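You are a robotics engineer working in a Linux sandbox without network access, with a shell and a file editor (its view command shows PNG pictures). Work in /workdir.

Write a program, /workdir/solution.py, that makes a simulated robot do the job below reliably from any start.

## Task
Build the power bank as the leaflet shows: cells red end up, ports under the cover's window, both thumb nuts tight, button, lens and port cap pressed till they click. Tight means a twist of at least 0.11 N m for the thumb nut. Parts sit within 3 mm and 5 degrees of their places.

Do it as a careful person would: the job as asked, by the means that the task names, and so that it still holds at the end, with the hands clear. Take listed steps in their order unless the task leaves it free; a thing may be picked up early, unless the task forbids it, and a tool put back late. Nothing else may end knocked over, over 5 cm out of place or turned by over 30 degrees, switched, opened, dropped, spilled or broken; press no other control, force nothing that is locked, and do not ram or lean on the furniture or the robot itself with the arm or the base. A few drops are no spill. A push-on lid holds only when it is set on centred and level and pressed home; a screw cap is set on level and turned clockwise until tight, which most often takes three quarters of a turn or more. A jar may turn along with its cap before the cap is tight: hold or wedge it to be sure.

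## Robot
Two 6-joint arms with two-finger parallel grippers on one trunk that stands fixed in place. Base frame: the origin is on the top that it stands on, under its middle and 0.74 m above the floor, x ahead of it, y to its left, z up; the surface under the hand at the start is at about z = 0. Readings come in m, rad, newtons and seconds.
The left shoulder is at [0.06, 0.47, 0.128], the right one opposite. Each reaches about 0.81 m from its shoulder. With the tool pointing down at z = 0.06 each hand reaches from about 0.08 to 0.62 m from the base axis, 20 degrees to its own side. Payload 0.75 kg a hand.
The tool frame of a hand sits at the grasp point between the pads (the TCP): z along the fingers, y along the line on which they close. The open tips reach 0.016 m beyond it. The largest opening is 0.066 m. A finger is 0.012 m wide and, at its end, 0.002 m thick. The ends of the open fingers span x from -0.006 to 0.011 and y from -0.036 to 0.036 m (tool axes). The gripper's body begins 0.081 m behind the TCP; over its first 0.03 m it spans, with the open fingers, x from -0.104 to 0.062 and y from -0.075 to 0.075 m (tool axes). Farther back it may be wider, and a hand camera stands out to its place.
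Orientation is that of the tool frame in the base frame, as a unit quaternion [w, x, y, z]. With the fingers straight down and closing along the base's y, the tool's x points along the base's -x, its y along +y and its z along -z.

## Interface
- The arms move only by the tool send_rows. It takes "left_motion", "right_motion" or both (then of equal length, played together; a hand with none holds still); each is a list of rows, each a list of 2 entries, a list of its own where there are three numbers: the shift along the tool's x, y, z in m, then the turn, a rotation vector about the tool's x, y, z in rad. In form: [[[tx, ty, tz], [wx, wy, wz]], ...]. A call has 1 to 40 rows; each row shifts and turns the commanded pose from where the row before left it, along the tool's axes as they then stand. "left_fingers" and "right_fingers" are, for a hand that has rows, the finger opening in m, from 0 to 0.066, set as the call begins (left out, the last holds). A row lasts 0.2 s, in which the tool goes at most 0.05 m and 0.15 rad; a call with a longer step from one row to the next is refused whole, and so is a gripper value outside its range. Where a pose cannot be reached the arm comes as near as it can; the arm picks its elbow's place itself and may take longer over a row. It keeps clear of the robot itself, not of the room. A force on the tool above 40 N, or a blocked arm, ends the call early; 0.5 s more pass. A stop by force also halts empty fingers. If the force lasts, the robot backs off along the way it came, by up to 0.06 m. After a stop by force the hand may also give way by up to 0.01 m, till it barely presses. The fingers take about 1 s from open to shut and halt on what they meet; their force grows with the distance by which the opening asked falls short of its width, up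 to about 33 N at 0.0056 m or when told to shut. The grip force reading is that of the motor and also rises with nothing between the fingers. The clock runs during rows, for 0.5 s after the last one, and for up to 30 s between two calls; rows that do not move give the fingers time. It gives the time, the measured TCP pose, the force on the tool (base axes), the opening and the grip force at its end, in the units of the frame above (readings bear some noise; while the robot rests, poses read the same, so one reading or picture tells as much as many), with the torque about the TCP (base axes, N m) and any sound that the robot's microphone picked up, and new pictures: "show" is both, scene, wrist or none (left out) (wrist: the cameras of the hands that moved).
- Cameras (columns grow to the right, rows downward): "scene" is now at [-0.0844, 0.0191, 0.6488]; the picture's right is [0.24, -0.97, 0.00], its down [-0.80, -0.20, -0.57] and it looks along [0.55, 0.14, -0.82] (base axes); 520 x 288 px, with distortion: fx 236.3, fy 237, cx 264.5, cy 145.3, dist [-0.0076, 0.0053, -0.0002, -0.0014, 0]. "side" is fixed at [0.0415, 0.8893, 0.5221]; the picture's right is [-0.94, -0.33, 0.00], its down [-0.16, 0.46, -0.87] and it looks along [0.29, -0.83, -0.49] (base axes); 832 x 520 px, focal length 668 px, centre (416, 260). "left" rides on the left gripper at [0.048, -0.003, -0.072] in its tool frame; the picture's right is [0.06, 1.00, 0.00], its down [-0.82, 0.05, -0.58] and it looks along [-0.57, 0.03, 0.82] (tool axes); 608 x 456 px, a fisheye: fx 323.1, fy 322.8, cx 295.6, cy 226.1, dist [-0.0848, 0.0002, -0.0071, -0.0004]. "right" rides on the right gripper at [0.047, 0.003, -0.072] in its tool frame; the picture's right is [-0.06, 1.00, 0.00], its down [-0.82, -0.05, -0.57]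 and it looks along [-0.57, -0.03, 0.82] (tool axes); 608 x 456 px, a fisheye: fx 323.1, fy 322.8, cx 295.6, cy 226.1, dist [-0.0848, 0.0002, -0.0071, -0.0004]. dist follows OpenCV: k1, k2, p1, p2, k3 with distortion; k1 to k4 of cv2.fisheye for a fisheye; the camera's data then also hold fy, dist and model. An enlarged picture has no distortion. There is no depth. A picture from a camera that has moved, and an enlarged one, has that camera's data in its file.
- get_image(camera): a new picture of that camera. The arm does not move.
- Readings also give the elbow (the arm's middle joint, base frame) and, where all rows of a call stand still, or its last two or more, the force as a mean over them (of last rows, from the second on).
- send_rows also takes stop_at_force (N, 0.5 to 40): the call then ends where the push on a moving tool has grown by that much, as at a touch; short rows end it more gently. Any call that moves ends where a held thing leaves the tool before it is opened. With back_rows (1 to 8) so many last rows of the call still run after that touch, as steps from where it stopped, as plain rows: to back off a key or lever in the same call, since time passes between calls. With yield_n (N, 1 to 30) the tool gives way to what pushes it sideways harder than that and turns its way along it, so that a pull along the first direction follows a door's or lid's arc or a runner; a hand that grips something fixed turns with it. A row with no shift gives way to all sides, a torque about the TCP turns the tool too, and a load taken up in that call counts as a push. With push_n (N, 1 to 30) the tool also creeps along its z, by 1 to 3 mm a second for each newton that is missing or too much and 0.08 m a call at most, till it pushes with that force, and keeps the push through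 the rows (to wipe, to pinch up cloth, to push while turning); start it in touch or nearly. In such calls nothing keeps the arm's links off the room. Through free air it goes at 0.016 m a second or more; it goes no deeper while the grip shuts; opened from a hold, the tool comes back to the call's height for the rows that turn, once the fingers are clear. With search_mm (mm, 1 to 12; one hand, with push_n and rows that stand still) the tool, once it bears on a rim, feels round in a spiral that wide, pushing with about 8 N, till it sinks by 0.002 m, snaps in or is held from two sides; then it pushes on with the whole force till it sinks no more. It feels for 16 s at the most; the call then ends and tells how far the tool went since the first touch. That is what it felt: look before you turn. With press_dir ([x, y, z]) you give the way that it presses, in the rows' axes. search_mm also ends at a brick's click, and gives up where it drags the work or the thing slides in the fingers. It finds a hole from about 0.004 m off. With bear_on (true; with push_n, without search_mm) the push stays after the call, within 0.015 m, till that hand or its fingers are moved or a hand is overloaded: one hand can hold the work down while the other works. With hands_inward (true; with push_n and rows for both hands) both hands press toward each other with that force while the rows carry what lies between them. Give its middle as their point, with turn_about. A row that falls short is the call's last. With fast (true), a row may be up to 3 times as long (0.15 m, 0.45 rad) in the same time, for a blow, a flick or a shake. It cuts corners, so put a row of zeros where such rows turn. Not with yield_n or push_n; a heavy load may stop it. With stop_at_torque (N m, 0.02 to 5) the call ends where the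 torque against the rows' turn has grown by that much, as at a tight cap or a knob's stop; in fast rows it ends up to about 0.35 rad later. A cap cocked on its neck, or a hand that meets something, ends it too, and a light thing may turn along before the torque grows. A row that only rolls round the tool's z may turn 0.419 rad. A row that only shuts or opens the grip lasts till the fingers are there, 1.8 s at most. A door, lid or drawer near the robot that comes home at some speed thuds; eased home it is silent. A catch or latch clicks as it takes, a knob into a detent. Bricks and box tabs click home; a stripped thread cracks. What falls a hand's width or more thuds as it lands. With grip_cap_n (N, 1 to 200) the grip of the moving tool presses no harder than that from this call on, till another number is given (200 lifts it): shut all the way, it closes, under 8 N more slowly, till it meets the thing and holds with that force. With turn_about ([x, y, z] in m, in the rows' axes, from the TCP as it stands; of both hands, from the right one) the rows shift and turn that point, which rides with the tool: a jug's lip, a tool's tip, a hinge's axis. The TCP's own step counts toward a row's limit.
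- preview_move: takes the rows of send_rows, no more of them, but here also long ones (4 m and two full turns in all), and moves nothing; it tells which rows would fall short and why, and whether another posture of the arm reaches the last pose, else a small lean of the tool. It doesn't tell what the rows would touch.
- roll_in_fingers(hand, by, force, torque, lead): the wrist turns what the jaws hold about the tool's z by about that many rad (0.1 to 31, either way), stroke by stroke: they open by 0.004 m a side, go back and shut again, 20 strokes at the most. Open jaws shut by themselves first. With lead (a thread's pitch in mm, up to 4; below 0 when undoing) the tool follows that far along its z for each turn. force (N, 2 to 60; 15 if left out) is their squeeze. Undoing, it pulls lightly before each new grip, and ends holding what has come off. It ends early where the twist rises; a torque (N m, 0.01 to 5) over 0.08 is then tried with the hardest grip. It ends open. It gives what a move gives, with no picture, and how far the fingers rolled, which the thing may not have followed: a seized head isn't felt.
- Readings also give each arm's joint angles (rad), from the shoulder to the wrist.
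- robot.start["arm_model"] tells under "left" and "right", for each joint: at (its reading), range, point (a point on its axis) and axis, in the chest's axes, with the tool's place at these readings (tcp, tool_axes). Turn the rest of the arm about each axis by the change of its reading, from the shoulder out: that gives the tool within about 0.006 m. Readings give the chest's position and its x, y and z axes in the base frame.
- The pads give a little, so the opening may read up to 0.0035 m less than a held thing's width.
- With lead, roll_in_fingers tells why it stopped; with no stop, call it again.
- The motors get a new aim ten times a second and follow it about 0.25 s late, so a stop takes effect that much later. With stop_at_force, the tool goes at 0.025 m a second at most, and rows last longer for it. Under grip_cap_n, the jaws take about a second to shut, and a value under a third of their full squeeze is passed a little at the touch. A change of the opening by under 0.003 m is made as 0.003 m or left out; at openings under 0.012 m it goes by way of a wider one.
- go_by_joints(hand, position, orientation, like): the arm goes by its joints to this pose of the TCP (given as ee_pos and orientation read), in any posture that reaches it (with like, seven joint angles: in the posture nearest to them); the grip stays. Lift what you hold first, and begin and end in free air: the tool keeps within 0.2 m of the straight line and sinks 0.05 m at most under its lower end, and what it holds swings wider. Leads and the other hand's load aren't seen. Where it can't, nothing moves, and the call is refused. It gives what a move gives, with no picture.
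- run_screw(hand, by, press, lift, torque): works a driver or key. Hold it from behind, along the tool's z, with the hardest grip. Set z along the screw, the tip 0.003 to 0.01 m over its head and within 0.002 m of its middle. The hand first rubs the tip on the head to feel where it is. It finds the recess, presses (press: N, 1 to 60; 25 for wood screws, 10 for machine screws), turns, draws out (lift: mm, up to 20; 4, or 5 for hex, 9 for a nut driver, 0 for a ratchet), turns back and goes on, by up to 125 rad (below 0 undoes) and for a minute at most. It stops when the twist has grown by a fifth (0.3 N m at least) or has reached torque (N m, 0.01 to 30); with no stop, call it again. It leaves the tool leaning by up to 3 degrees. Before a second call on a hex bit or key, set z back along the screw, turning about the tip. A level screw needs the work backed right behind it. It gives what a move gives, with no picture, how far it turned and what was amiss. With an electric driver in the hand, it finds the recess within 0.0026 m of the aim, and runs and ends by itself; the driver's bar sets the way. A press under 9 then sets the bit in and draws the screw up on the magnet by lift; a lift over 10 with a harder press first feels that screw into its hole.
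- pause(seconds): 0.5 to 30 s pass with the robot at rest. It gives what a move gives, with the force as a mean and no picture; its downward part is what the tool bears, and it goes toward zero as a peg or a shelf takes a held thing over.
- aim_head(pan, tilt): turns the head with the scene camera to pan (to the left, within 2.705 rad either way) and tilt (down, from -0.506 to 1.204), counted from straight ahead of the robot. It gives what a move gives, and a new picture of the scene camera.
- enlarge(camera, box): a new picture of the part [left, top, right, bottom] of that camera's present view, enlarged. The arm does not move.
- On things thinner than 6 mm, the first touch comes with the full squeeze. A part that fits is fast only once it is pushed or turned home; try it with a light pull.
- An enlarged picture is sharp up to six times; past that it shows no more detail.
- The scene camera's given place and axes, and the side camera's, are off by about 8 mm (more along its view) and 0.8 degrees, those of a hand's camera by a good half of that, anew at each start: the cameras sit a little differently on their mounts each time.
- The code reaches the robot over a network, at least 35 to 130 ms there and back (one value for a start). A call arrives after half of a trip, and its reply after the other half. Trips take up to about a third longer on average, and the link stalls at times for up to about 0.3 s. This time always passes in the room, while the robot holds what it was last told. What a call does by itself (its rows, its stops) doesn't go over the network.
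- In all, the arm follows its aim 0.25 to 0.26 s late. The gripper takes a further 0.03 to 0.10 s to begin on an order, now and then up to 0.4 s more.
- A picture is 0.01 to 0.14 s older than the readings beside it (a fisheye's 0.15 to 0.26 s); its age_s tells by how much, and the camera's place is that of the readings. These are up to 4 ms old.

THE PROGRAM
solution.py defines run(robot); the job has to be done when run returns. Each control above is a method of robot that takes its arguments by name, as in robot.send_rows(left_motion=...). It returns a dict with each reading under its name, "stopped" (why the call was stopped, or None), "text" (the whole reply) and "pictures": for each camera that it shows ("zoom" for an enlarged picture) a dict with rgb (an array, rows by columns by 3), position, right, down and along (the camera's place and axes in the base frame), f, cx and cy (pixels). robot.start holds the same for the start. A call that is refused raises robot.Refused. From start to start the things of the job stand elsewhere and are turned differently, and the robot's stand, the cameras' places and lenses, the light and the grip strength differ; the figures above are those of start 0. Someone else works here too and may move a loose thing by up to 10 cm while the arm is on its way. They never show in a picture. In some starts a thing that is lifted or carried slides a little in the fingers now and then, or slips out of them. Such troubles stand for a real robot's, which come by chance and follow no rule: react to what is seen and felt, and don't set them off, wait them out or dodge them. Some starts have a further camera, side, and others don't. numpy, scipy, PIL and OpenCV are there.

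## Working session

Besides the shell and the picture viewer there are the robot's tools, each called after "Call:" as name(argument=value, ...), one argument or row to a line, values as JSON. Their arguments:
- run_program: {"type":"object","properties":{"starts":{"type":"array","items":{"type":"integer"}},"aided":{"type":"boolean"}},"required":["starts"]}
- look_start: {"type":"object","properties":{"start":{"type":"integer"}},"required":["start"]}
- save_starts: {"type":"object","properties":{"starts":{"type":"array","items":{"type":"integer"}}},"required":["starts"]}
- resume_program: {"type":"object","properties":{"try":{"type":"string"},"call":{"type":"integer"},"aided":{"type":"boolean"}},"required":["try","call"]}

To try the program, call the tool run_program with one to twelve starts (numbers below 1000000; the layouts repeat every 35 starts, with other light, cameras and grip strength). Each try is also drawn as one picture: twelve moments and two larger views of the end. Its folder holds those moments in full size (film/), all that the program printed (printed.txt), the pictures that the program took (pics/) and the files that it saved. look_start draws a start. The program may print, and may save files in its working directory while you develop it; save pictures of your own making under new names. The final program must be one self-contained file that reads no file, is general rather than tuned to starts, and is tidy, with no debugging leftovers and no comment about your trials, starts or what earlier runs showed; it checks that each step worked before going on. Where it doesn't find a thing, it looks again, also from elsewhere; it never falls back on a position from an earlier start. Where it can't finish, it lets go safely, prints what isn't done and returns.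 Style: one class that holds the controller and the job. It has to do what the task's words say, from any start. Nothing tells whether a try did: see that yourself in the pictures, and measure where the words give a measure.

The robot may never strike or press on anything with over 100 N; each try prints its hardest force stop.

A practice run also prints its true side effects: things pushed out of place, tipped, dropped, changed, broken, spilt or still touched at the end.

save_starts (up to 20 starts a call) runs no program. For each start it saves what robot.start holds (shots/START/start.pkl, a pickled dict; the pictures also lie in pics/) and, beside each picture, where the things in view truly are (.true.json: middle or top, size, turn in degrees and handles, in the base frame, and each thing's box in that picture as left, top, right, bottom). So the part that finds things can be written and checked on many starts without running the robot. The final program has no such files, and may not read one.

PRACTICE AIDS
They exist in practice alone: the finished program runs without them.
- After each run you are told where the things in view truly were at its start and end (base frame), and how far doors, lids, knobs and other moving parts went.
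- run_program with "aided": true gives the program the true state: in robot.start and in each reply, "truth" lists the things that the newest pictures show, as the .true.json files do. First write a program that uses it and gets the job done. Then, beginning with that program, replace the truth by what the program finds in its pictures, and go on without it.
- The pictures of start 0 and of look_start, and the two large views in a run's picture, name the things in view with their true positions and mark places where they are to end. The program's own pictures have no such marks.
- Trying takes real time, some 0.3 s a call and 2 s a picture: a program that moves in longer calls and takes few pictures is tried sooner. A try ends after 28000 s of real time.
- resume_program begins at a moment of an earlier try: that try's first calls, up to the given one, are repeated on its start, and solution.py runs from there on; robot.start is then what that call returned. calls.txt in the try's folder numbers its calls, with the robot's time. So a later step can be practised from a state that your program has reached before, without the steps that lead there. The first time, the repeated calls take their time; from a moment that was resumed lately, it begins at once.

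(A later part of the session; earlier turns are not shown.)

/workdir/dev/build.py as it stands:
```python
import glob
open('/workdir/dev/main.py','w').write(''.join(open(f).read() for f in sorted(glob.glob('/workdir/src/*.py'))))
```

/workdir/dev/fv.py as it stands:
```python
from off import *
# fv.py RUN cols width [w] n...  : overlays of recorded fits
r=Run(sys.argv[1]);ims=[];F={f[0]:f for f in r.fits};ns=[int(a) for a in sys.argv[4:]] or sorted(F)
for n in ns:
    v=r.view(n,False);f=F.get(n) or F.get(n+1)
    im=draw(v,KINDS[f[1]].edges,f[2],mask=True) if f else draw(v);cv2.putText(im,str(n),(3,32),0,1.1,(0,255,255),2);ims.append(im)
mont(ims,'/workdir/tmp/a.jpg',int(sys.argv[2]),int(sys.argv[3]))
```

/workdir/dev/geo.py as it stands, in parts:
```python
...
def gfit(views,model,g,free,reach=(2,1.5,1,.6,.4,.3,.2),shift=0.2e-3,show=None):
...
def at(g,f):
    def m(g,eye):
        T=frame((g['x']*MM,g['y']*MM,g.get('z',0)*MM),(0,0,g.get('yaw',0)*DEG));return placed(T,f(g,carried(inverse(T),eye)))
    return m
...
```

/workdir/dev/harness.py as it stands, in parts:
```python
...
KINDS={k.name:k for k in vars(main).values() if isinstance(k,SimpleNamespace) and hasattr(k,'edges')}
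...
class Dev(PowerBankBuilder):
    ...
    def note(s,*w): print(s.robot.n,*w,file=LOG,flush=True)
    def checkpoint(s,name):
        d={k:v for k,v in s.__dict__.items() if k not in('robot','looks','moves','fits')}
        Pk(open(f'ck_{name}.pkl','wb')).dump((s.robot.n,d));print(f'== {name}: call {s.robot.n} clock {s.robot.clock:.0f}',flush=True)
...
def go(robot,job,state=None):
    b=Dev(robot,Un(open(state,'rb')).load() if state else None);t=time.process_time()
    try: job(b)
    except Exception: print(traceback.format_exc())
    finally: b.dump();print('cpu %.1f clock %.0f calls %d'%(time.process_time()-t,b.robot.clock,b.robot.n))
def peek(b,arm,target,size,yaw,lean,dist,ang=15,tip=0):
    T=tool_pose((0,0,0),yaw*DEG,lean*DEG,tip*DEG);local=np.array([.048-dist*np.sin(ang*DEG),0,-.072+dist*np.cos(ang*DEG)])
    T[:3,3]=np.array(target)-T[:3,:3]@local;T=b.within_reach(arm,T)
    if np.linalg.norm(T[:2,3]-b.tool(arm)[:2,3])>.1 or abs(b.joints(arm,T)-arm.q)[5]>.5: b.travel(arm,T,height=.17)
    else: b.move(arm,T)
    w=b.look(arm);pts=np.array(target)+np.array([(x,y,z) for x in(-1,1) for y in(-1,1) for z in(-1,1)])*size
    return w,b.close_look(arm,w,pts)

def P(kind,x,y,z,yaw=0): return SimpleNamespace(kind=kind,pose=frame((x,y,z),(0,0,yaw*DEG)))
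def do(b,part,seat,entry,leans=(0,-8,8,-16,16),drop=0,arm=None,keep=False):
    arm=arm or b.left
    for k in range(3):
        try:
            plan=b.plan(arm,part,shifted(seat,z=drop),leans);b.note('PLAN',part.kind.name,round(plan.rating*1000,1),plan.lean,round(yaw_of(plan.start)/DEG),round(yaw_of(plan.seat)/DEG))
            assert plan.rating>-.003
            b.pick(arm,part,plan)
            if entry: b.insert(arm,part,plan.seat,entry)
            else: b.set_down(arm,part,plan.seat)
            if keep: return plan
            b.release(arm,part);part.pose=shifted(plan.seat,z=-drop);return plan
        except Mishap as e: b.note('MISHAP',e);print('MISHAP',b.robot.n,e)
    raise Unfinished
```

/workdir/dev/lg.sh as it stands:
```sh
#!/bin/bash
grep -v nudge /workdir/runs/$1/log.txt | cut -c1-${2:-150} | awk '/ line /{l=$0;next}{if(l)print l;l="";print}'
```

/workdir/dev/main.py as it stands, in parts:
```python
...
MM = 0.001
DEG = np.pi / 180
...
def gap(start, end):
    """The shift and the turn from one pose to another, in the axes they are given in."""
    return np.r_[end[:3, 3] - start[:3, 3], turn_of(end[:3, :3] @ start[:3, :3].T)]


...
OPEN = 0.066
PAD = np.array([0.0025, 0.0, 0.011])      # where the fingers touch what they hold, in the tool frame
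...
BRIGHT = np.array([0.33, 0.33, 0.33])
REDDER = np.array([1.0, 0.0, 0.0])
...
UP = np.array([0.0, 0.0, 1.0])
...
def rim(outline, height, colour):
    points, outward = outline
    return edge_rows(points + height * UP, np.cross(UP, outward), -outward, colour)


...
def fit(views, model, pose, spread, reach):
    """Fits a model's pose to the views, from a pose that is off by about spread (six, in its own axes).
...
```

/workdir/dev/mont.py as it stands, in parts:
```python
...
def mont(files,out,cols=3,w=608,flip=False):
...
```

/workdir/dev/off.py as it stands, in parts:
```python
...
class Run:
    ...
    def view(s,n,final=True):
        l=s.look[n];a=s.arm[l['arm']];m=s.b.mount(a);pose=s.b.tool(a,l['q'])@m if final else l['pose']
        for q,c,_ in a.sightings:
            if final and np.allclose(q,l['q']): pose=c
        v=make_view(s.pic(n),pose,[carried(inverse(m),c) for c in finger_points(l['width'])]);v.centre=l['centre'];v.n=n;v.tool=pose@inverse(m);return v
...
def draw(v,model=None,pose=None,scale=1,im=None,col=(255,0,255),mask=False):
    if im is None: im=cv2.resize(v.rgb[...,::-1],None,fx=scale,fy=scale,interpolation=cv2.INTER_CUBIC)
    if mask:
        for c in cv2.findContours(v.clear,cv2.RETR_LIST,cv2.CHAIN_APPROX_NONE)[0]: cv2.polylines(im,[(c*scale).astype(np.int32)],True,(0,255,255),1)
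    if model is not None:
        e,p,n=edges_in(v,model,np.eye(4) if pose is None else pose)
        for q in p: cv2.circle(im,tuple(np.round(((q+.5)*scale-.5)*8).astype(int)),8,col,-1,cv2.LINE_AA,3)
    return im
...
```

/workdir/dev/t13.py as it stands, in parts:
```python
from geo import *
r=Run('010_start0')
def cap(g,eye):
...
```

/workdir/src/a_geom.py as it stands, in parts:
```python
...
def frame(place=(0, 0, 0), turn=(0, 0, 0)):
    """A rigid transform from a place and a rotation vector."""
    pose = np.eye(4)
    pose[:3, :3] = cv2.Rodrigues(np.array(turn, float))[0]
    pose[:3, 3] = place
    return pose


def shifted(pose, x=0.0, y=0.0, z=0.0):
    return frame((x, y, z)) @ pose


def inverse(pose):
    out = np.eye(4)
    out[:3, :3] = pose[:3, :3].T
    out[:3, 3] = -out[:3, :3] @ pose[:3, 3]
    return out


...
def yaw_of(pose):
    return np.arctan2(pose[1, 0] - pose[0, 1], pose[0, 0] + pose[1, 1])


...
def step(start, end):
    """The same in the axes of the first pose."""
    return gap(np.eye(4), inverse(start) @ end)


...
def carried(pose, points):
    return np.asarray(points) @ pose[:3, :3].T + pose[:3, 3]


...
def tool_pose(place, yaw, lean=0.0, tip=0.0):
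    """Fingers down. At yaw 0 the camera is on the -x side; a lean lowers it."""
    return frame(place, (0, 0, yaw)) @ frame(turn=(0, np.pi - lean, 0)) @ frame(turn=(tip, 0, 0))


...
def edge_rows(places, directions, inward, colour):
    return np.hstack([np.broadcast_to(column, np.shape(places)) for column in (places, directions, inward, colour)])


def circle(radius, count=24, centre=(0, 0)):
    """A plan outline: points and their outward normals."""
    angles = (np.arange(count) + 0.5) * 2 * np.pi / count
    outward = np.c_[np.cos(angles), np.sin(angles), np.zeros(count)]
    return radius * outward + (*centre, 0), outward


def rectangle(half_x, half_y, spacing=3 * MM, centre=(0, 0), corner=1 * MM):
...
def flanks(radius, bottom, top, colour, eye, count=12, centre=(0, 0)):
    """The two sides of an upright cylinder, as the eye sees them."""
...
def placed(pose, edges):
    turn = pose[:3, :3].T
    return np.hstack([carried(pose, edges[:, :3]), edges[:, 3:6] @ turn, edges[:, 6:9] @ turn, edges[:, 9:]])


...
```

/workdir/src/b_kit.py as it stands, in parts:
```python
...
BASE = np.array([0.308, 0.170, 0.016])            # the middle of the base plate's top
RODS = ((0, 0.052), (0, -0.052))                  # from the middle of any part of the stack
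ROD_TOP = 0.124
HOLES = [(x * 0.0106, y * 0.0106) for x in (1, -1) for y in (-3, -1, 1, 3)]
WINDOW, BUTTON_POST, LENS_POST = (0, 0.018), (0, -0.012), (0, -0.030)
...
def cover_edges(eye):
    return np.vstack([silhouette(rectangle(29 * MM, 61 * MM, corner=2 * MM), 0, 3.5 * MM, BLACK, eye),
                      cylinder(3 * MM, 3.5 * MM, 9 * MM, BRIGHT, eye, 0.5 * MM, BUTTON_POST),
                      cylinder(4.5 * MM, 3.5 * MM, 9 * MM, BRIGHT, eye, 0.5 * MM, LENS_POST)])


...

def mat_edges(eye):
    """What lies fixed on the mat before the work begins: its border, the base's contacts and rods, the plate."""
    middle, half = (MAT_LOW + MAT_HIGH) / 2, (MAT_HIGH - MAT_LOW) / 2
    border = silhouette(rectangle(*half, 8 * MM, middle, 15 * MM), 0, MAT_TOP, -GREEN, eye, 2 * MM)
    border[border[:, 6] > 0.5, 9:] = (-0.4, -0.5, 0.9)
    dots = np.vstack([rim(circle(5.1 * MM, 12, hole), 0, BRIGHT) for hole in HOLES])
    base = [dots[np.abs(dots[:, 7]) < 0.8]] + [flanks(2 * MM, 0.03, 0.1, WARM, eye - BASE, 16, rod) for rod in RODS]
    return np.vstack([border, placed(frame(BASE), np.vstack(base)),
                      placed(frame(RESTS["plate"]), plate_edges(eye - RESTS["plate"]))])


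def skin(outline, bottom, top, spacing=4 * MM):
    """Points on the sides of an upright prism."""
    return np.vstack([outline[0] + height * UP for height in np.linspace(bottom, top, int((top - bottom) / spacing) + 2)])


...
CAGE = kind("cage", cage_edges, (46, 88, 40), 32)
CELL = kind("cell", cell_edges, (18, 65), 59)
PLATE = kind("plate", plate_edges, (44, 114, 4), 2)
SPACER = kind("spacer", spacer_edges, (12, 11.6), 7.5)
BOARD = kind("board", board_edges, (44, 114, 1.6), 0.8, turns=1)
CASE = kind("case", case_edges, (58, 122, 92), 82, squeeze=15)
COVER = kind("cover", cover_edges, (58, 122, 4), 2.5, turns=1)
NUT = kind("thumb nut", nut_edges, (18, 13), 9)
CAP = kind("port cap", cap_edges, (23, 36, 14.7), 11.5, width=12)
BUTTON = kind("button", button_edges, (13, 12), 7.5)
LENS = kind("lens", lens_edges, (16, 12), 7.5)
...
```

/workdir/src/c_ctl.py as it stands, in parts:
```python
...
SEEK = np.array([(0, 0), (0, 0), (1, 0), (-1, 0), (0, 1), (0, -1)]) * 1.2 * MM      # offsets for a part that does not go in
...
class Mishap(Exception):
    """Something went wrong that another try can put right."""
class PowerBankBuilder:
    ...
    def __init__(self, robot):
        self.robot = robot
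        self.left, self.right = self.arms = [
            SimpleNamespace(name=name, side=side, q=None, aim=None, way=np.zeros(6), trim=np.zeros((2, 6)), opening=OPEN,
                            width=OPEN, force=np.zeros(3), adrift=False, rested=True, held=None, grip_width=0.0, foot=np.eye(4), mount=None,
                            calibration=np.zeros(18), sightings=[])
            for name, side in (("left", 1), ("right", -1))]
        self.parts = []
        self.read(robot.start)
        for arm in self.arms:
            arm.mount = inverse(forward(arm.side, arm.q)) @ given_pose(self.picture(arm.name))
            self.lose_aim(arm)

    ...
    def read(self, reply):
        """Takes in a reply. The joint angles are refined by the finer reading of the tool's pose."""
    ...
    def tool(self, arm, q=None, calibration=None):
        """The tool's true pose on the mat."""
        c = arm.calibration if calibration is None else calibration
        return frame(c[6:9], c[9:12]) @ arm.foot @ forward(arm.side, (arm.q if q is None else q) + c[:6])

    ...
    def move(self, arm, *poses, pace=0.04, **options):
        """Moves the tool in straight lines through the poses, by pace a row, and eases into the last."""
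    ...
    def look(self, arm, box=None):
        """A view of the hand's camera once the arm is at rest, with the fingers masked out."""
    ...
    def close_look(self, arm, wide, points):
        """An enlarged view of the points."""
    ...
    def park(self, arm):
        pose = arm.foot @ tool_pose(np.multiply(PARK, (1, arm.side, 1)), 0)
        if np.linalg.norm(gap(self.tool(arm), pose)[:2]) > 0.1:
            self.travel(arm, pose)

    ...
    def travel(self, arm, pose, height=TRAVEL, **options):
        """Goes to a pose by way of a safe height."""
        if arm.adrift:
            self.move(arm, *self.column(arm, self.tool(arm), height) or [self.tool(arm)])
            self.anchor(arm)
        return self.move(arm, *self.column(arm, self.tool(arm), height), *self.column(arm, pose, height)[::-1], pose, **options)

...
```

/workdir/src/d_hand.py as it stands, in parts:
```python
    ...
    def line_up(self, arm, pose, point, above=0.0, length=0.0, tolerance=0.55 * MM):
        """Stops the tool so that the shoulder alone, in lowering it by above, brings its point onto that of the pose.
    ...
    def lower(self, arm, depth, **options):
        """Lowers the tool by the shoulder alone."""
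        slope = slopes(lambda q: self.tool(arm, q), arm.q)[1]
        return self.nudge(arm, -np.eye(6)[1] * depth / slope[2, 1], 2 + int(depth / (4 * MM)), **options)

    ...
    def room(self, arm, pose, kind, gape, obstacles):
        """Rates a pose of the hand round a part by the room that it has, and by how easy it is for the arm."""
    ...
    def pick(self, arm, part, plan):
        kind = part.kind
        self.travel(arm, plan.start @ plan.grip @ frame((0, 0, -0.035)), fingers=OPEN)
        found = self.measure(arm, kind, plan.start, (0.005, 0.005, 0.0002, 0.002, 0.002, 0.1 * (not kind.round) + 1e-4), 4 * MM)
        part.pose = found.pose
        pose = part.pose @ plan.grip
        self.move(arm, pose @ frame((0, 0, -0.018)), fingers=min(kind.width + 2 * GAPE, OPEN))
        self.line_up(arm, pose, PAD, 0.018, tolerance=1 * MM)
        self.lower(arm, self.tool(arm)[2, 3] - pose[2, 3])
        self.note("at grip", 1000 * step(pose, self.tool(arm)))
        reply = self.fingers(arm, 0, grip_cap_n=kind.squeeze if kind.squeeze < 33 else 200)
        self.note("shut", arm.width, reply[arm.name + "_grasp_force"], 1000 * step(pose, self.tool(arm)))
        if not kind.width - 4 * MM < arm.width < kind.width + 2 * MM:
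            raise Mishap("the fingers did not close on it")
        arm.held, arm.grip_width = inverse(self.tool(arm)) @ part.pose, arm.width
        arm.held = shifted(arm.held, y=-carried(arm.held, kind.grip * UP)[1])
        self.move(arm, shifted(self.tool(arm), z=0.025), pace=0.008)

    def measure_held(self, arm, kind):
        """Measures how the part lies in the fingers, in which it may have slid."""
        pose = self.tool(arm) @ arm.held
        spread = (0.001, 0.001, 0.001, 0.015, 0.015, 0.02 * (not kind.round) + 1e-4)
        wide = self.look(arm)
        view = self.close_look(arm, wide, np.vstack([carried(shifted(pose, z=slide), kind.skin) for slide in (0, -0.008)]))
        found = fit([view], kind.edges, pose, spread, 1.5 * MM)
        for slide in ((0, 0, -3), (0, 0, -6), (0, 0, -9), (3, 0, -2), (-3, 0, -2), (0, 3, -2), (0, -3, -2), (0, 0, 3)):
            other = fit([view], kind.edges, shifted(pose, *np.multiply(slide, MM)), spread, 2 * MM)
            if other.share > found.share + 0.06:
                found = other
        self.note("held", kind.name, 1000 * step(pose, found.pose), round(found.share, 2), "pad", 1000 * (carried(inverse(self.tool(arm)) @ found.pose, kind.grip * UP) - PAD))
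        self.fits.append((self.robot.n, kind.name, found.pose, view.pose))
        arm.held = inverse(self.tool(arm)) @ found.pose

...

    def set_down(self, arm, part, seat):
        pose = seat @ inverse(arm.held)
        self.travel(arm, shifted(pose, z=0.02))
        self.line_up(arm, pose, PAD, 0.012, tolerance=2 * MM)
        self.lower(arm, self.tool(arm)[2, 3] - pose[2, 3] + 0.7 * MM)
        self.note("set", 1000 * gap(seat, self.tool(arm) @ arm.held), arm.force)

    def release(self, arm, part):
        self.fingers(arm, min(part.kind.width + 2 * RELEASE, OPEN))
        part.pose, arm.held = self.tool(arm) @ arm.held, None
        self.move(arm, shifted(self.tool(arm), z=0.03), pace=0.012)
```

```bash
cd /workdir; dev/lg.sh 018_start0 | sed 's/  */ /g' | head -48; cd dev; python3 fv.py 018_start0 5 380
```

```text
281 PLAN spacer 1.1 0 180 165
285 measure spacer [-0.09 0.1 0.45 2.32 -0.13 -0. ] 0.82 0.94
288 line 1 [-1.08 -0.18 -0.02] -1.7
289 at grip [ -2.03 1.26 0.46 5.18 -10.97 3.37]
290 shut 0.0106 32.9 [-1.57 0.87 0.62 6.84 -9.03 3.7 ]
296 line 3 [0.57 0.16 0.06] -1.0
297 set [ 1.93 0.3 0.62 5.41 -15.64 13.76] [-2.6 -5.4 4.8]
300 PLAN spacer 3.3 -8 15 0
304 measure spacer [ 2.09 -0.72 0.24 0.91 -0.1 0. ] 0.98 0.85
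306 line 0 [ 0.72 -0.19 0.02] -2.1
307 at grip [-2.63 0.5 1.39 0.82 -5.82 -4.1 ]
308 shut 0.0106 32.8 [-2.02 0.35 2.09 1.52 -1.19 -4.58]
313 held spacer [ 0.15 0.78 -0.64 18.29 0.87 0. ] 0.8 pad [ 2.27 0.27 -1.55]
316 line 2 [ 0.6 -0.25 0.01] -1.1
317 in [-1.03 0.66 -6.16 6.66 20.02 2.78] [-2.9 2.9 1.1]
318 down [-0.06 0.37 -0.91 3.94 2.71 0.04] [ 3. -1.4 9. ] 0.0106
320 PLAN spacer 2.8 8 -90 0
324 measure spacer [-0.12 0.63 0.43 1.76 0.18 0. ] 0.85 0.89
332 line 6 [ 1.17 -0.04 0.01] 2.1
333 at grip [ 1.11 0.97 1.86 13.88 11.62 -2.94]
334 shut 0.0106 33.2 [ 1.03 1.11 1.86 13.74 11.63 -2.77]
339 held spacer [ 0.09 0.15 0.01 29.4 2.99 0.09] 0.78 pad [-1.41 0.29 -1.59]
346 line 6 [ 0.25 0.43 -0.01] 0.5
347 in [-0.8 1.13 -0.48 2.88 6.37 -2.55] [-4.4 8.2 6.4]
347 JAM
351 held spacer [ 0.27 0.16 0.75 10.14 -0.91 0.02] 0.78 pad [-1.42 0.3 -1.59]
353 line 1 [0.47 0.12 0.01] 1.2
354 in [ 0.1 -0.61 -0.61 -8.28 2.24 2.25] [-8.1 11.5 5.3]
354 JAM
358 held spacer [ 0.12 -0.24 0.53 2.49 -0.95 0. ] 0.8 pad [-1.59 0.29 -1.27]
360 line 1 [ 0.04 -0.13 0.01] 0.5
361 in [ 1.36 -2.13 -0.75 -12.25 4.48 2.33] [-4.1 5.1 7.7]
361 JAM
365 held spacer [ 0.37 -0.21 1.03 -0.67 -0.95 -0. ] 0.78 pad [-1.58 0.3 -1.39]
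369 line 3 [ 0.43 -0.3 -0.05] 1.1
370 in [-0.59 -2.47 -0.65 -4.95 -6.15 -7.66] [-6.5 9.8 6.1]
370 JAM
374 held spacer [-0.16 -0.37 0.69 0.5 3.31 0. ] 0.84 pad [-1.58 0.28 -1.35]
376 line 1 [ 0.09 0.37 -0.04] 1.7
377 in [ 0.43 2.68 -0.88 8.46 0.24 -7.11] [-8.9 10. 4.7]
377 JAM
381 held spacer [ 0.07 -0.23 1.21 0.35 -1.44 0. ] 0.84 pad [-1.6 0.29 -1.32]
385 line 3 [-0.37 0.43 0. ] -0.5
386 in [-0.02 -0.87 -0.72 4.9 -1.45 1.06] [-8.9 11.1 6.8]
386 JAM
387 MISHAP it does not go in
387 PLAN spacer 3.2 8 -90 0
391 measure spacer [-0.75 2.19 0.01 -0. -0. 0. ] 0.11 0.06
```

View /workdir/tmp/a.jpg

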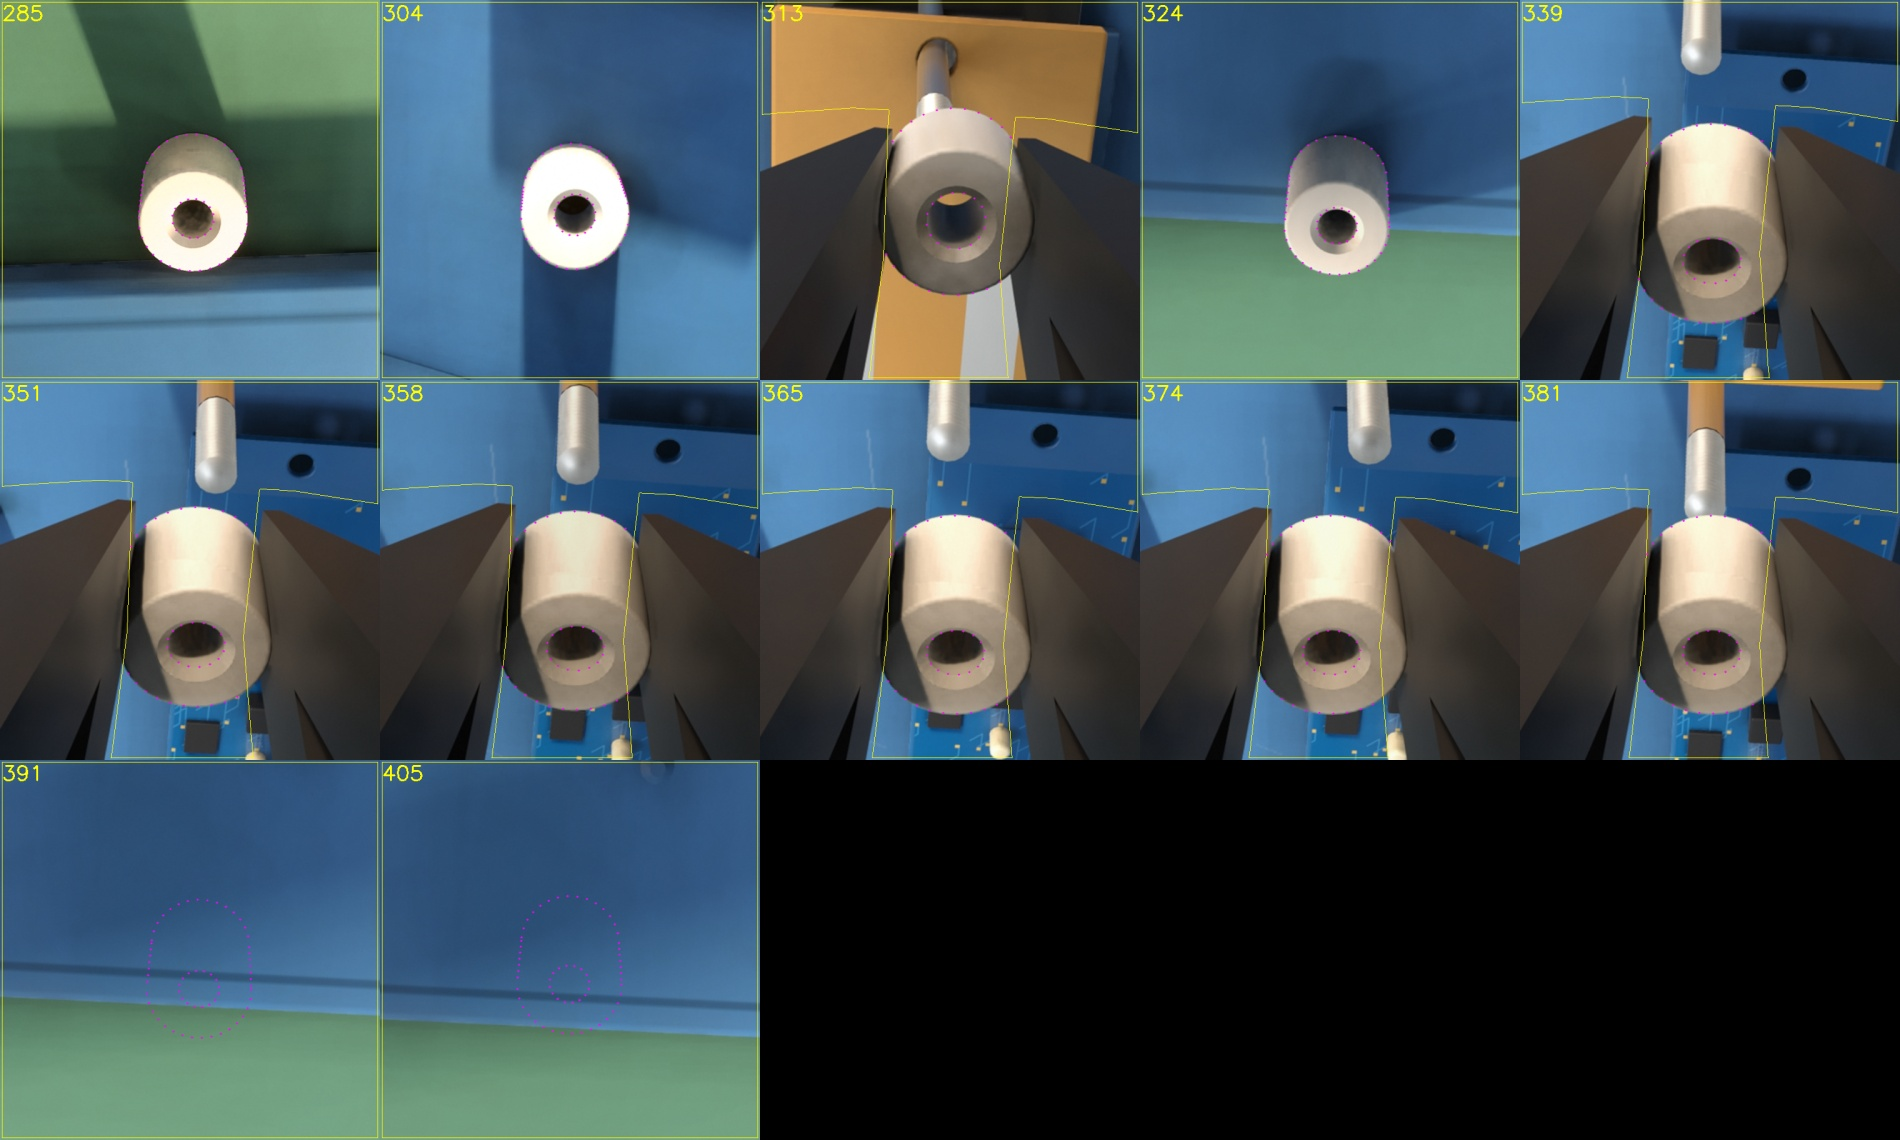

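```bash
cd /workdir; python3 - <<'E'
p='src/b_kit.py';s=open(p).read()
s=s.replace('''def mat_edges(eye):''','''def rod_edges(eye, rods=RODS):
    """The threaded ends of the rods, with their round tips, in the base's frame."""
    edges, angles = [], np.linspace(0.05, 0.95, 12)[:, None] * np.pi
    for rod in rods:
        middle = np.array([*rod, ROD_TOP - BASE[2] - 2 * MM])
        sight = (middle - eye) / np.linalg.norm(middle - eye)
        across = np.cross(sight, UP) / np.hypot(*sight[:2])
        outward = np.cos(angles) * across + np.sin(angles) * np.cross(across, sight)
        edges += [edge_rows(middle + 2 * MM * outward, np.cross(sight, outward), -outward, BRIGHT),
                  flanks(2 * MM, middle[2] - 9 * MM, middle[2], BRIGHT, eye, 6, rod)]
    return np.vstack(edges)


def mat_edges(eye):''')
open(p,'w').write(s)
E
python3 dev/build.py; cd dev; python3 - <<'E'
from geo import *
r=Run('018_start0');ims=[]
for n in(339,351,358,365,374,381):
    v=r.view(n,False);v.any_step=.5
    f=fit([v],lambda e:rod_edges(e,RODS[1:]),frame(BASE),(.002,.002,1e-5,1e-5,1e-5,1e-5),2*MM);print(n,gap(frame(BASE),f.pose)*1000,f.share,f.count)
    ims.append(draw(v,rod_edges,f.pose)[:304,152:456])
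# rod height from the early close-ups
r=Run('010_start0')
def rod(g,eye):
    m=np.array([0,0,(g['h']-g['r'])*MM]);s=(m-eye)/np.linalg.norm(m-eye);a=np.cross(s,UP)/np.hypot(*s[:2]);an=np.linspace(.05,.95,12)[:,None]*np.pi;o=np.cos(an)*a+np.sin(an)*np.cross(a,s)
    return np.vstack([edge_rows(m+g['r']*MM*o,np.cross(s,o),-o,REDDER),flanks(g['r']*MM,m[2]-.009,m[2],REDDER,eye,6)])
g=dict(x=308,y=118,h=124,r=2);g,i=gfit([r.view(n) for n in(115,119)],at(g,rod),g,['x','y','h','r'],shift=.15e-3)
g=dict(x=308,y=222,h=124,r=2);g,i=gfit([r.view(n) for n in(123,)],at(g,rod),g,['y','h','r'],shift=.15e-3)
mont(ims,'/workdir/tmp/a.jpg',6,304)
E
```

```text
339 [ 1.4  0.8  0.  -0.   0.   0. ] 1.0 24
351 [ 1.46  0.65  0.   -0.    0.    0.  ] 1.0 24
358 [ 1.31  0.36  0.   -0.    0.    0.  ] 1.0 24
365 [ 1.52  0.43  0.   -0.    0.    0.  ] 0.9583333333333334 24
374 [ 1.31  0.29  0.   -0.    0.    0.  ] 1.0 24
381 [ 1.08  1.42 -0.   -0.    0.    0.  ] 0.7083333333333334 24
x=308.35(0.20) y=117.89(0.19) h=123.26(0.24) r=2.06(0.02) | res 0.25 off [0.06 0.12 0.13]
y=222.03(0.15) h=123.31(0.19) r=2.08(0.03) | res 0.78 off [0. 0. 0.]
```

```bash
cd /workdir
python3 - <<'E'
p='src/b_kit.py';s=open(p).read()
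s=s.replace("ROD_TOP = 0.124","ROD_TOP = 0.123")
s+='''
def stage(kind, place, height, entry, guide=None, drop=0):
    """A step of the leaflet. Heights are in mm over the base plate: that of the part's underside at the end, and
    where it first meets its guide. Guide gives the edges, in the base's frame, that show past the held part.
    A part with a drop is let go that much above its seat, where the fingers have no room."""
    return SimpleNamespace(kind=kind, seat=frame((*place, height * MM)), entry=(entry - height) * MM, guide=guide, drop=drop * MM)


def hole_guide(hole):
    return lambda eye: rim(circle(9.4 * MM, 40, hole), 40 * MM, -BRIGHT)


def rod_guide(rod):
    return lambda eye: rod_edges(eye, [rod])


def cover_guide(eye):
    cover = frame((0, 0, 92 * MM))
    return placed(cover, cover_edges(eye - cover[:3, 3]))


STAGES = ([stage(CAGE, (0, 0), 0, 5)]
          + [stage(CELL, hole, 0, 40, hole_guide(hole), drop=12) for hole in HOLES]
          + [stage(PLATE, (0, 0), 65, 107)]
          + [stage(SPACER, rod, 69, 107, rod_guide(rod)) for rod in RODS]
          + [stage(BOARD, (0, 0), 80.6, 107), stage(CASE, (0, 0), 0, 82.5), stage(COVER, (0, 0), 92, 107, drop=3)]
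          + [stage(NUT, rod, 96, 107, rod_guide(rod)) for rod in RODS]
          + [stage(CAP, WINDOW, 92, 96, cover_guide), stage(BUTTON, BUTTON_POST, 96, 101, cover_guide),
             stage(LENS, LENS_POST, 96, 101, cover_guide)])

'''
open(p,'w').write(s)
p='src/c_ctl.py';s=open(p).read()
s=s.replace("        self.parts = []\n","        self.parts, self.base = [], frame(BASE)\n")
s=s.replace("held=None, grip_width","held=None, gripped=None, grip_width")
open(p,'w').write(s)
p='src/d_hand.py';s=open(p).read()
a=s.index("    def measure_held(");b=s.index("    def set_down(")
s=s[:a]+'''    def measure_held(self, arm, kind, wide):
        """Measures how the part lies in the fingers, in which it may have slid."""
        pose = self.tool(arm) @ arm.gripped
        spread = (0.001, 0.001, 0.001, 0.02, 0.02, 0.02 * (not kind.round) + 1e-4)
        view = self.close_look(arm, wide, np.vstack([carried(shifted(pose, z=slide), kind.skin) for slide in (0, -0.008)]))
        found = fit([view], kind.edges, pose, spread, 1.5 * MM)
        for slide in ((0, 0, -3), (0, 0, -6), (0, 0, -9), (3, 0, -2), (-3, 0, -2), (0, 3, -2), (0, -3, -2), (0, 0, 3)):
            other = fit([view], kind.edges, shifted(pose, *np.multiply(slide, MM)), spread, 2 * MM)
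            if other.share > found.share + 0.06:
                found = other
        self.note("held", kind.name, 1000 * step(pose, found.pose), round(found.share, 2), "pad", 1000 * (carried(inverse(self.tool(arm)) @ found.pose, kind.grip * UP) - PAD))
        self.fits.append((self.robot.n, kind.name, found.pose, view.pose))
        arm.held = inverse(self.tool(arm)) @ found.pose

    def measure_guide(self, arm, guide, wide):
        """The base's pose as the guide shows it; the stack has some play."""
        edges = placed(self.base, guide(carried(inverse(self.base), wide.pose[:3, 3])))
        view = self.close_look(arm, wide, edges[:, :3])
        found = fit([view], guide, self.base, (0.001, 0.001, 0.0001, 1e-4, 1e-4, 0.01), 2 * MM)
        self.note("guide", 1000 * step(self.base, found.pose), round(found.share, 2), found.count)
        self.fits.append((self.robot.n, STAGES.index(next(s for s in STAGES if s.guide is guide)), found.pose, view.pose))
        return found.pose if found.share > 0.4 else self.base

    def off_seat(self, arm, seat):
        """How far the held part is to the side of a seat, and how far above it."""
        off = gap(seat, self.tool(arm) @ arm.held)
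        return np.hypot(*off[:2]), off[2]

    def aim_at(self, arm, stage, seat, aside):
        """Measures the held part and its guide, lines them up, and gives the seat's measured pose."""
        kind, wide = stage.kind, self.look(arm)
        self.measure_held(arm, kind, wide)
        if stage.guide:
            seat = self.measure_guide(arm, stage.guide, wide) @ inverse(self.base) @ seat
        mouth = shifted(seat, *aside, stage.entry)
        self.line_up(arm, mouth @ inverse(arm.held), arm.held[:3, 3], 0.005, kind.half[1] * (not kind.round))
        return seat

    def hover(self, arm, stage, seat):
        safe = ROD_TOP + 0.025 + self.tool(arm)[2, 3] - (self.tool(arm) @ arm.held)[2, 3]
        self.travel(arm, shifted(seat, z=stage.entry + 0.02) @ inverse(arm.held), height=safe)

    def insert(self, arm, stage, planned):
        """Lowers the held part onto its seat."""
        depth = min(stage.entry, 0.007)
        for aside in SEEK:
            seat = self.aim_at(arm, stage, planned, aside)
            mouth, end = shifted(seat, z=stage.entry), shifted(seat, z=stage.drop)
            self.lower(arm, self.off_seat(arm, mouth)[1] + depth)
            self.note("in", 1000 * gap(mouth, self.tool(arm) @ arm.held), arm.force)
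            side, height = self.off_seat(arm, mouth)
            if side < 3 * MM and height < -0.5 * depth:
                self.move(arm, end @ inverse(arm.held), pace=0.006, free=False)
                self.note("down", 1000 * gap(end, self.tool(arm) @ arm.held), arm.force, arm.width)
                side, height = self.off_seat(arm, end)
                if side < 3 * MM and height < 3 * MM:
                    return
            self.note("JAM")
            self.move(arm, shifted(self.tool(arm), z=0.015 - self.off_seat(arm, mouth)[1]), pace=0.008, free=False)
        raise Mishap("it does not go in")

    def inspect(self, stage):
        """Looks at the stack from above, measures its rods, and gives the fit of the part that was put on."""
        arm = self.left
        self.travel(arm, tool_pose((*BASE[:2], 0.165), -90 * DEG), height=0.16, fingers=OPEN)
        wide = self.look(arm)
        view = self.close_look(arm, wide, carried(self.base, skin(rectangle(0.03, 0.06), 0.06, 0.11, 0.05)))
        view.any_step = 0.5
        rods = fit([view], rod_edges, self.base, (0.001, 0.001, 0.0001, 1e-4, 1e-4, 0.015), 2.5 * MM)
        self.note("rods", 1000 * step(frame(BASE), rods.pose), round(rods.share, 2))
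        if rods.share > 0.7:
            self.base = rods.pose
        view.any_step, seat = 0.0, self.base @ stage.seat
        found = fit([view], stage.kind.edges, seat, (0.001, 0.001, 0.002, 0.01, 0.01, 0.02), 2 * MM)
        self.note("inspect", stage.kind.name, 1000 * step(seat, found.pose), round(found.share, 2))
        self.fits.append((self.robot.n, stage.kind.name, found.pose, view.pose))
        return found

'''+s[b:]
s=s.replace('''        arm.held = shifted(arm.held, y=-carried(arm.held, kind.grip * UP)[1])
''','''        arm.held = arm.gripped = shifted(arm.held, y=-carried(arm.held, kind.grip * UP)[1])
''')
open(p,'w').write(s)
p='dev/harness.py';s=open(p).read()
s=s[:s.index("def do(b,")]+'''def do(b,part,k,leans=(0,-8,8,-16,16),keep=False):
    arm=b.left;st=STAGES[k]
    for k in range(3):
        try:
            plan=b.plan(arm,part,shifted(b.base@st.seat,z=st.drop),leans);b.note('PLAN',part.kind.name,round(plan.rating*1000,1),plan.lean,round(yaw_of(plan.start)/DEG),round(yaw_of(plan.seat)/DEG))
            assert plan.rating>-.003
            b.pick(arm,part,plan);seat=shifted(plan.seat,z=-st.drop);b.hover(arm,st,seat)
            if keep: return seat
            b.insert(arm,st,seat);b.release(arm,part);part.pose=seat;b.inspect(st);return plan
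        except Mishap as e:
            b.note('MISHAP',e);print('MISHAP',b.robot.n,e)
            if arm.held is not None: raise
    raise Unfinished
def relay(b,arm,part,seat,leans=(0,-8,8,-16,16)):
    for k in range(3):
        try:
            plan=b.plan(arm,part,seat,leans);b.note('PLAN',part.kind.name,round(plan.rating*1000,1),plan.lean,round(yaw_of(plan.start)/DEG),round(yaw_of(plan.seat)/DEG))
            assert plan.rating>-.003
            b.pick(arm,part,plan);b.set_down(arm,part,plan.seat);b.release(arm,part);part.pose=plan.seat;return
        except Mishap as e: b.note('MISHAP',e);print('MISHAP',b.robot.n,e)
'''
open(p,'w').write(s)
p='dev/fv.py';s=open(p).read()
s=s.replace("KINDS[f[1]].edges,","KINDS[f[1]].edges if f[1] in KINDS else STAGES[f[1]].guide,")
open(p,'w').write(s)
E
python3 dev/build.py
cat > solution.py <<'E'
import sys; sys.path.insert(0,'/workdir/dev')
from harness import *
def job(b):
    L,R=b.left,b.right;b.base=frame(BASE)
    b.inspect(STAGES[9])
    b.park(L)
    relay(b,R,b.parts[13],frame((.251,.01,.008)))
    b.park(R)
    do(b,b.parts[13],10)
    do(b,b.parts[14],11)
    b.checkpoint('spacers')
    do(b,b.parts[10],12)
    b.checkpoint('board')
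    do(b,b.parts[12],13)
    b.checkpoint('case')
    do(b,b.parts[11],14,leans=(0,8,-8,16,-16,24))
    b.checkpoint('cover')
    peek(b,L,(.308,.17,.08),(.03,.06,.04),-20,40,.22)
def run(robot): go(robot,job,'/workdir/runs/016_start0/ck_plate.pkl')
E
```

```text
(no output)
```

Call:
resume_program(
  try="016_start0",
  call=280,
)

```text
start 0: the program ran to its end; ended at 436 s after 66 calls; force stops 0; side effects: bank spacer1 is still touched; picture: runs/019_start0/film.png
truly, at the start (base frame, m): cell cage middle [0.456, 0.183, 0.028], turned -122.0 degrees; cell middle [0.264, 0.478, 0.041], turned 172.0 degrees; cell middle [0.248, 0.39, 0.041], turned -90.0 degrees; cell middle [0.248, 0.34, 0.041], turned -90.0 degrees; cell middle [0.248, 0.29, 0.041], turned -90.0 degrees; cell middle [0.3, 0.44, 0.041], turned -90.0 degrees; cell middle [0.3, 0.39, 0.041], turned -90.0 degrees; cell middle [0.3, 0.34, 0.041], turned -90.0 degrees; cell middle [0.3, 0.29, 0.041], turned -90.0 degrees; contact plate middle [0.251, 0.01, 0.022], turned -90.0 degrees; spacer middle [0.325, -0.149, 0.006], turned -97.0 degrees; spacer middle [0.215, -0.084, 0.014], turned 175.0 degrees; charger board middle [0.331, 0.01, 0.026], turned -90.0 degrees; orange case middle [0.413, 0.405, 0.054], turned -90.0 degrees; top cover middle [0.418, 0.01, 0.026], turned -90.0 degrees; thumb nut middle [0.241, -0.15, 0.009], turned -64.0 degrees
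truly, at the end (base frame, m): cell cage middle [0.308, 0.17, 0.036], turned -90.0 degrees; cell middle [0.297, 0.201, 0.048], turned 52.0 degrees; cell middle [0.297, 0.181, 0.048], turned -124.0 degrees; cell middle [0.297, 0.159, 0.048], turned -125.0 degrees; cell middle [0.298, 0.138, 0.048], turned -109.0 degrees; cell middle [0.319, 0.201, 0.048], turned -124.0 degrees; contact plate middle [0.309, 0.17, 0.083], turned -90.0 degrees; spacer middle [0.308, 0.221, 0.091], turned -93.0 degrees; spacer middle [0.31, 0.119, 0.151], turned -95.0 degrees; charger board middle [0.331, 0.01, 0.026], turned -90.0 degrees; orange case middle [0.413, 0.405, 0.054], turned -90.0 degrees; top cover middle [0.418, 0.01, 0.026], turned -90.0 degrees; thumb nut middle [0.241, -0.15, 0.009], turned -64.0 degrees; thumb nut middle [0.423, -0.135, 0.015], turned -153.0 degrees; button cap middle [0.431, -0.092, 0.014], turned -90.0 degrees; torch lens middle [0.431, 0.108, 0.014], turned -90.0 degrees
Traceback (most recent call last):
  File "/workdir/dev/harness.py", line 49, in go
    try: job(b)
         ~~~^^^
  File "solution.py", line 10, in job
    do(b,b.parts[14],11)
    ~~^^^^^^^^^^^^^^^^^^
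  File "/workdir/dev/harness.py", line 69, in do
    b.insert(arm,st,seat);b.release(arm,part);part.pose=seat;b.inspect(st);return plan
    ~~~~~~~~^^^^^^^^^^^^^
  File "/workdir/dev/main.py", line 1000, in insert
    seat = self.aim_at(arm, stage, planned, aside)
  File "/workdir/dev/main.py", line 987, in aim_at
    seat = self.measure_guide(arm, stage.guide, wide) @ inverse(self.base) @ seat
           ~~~~~~~~~~~~~~~~~~^^^^^^^^^^^^^^^^^^^^^^^^
  File "/workdir/dev/main.py", line 974, in measure_guide
    self.fits.append((self.robot.n, STAGES.index(next(s for s in STAGES if s.guide is guide)), found.pose, view.pose))
                                    ~~~~~~~~~~~~^^^^^^^^^^^^^^^^^^^^^^^^^^^^^^^^^^^^^^^^^^^^^
ValueError: The truth value of an array with more than one element is ambiguous. Use a.any() or a.all()

cpu 1.2 clock 436 calls 346
```

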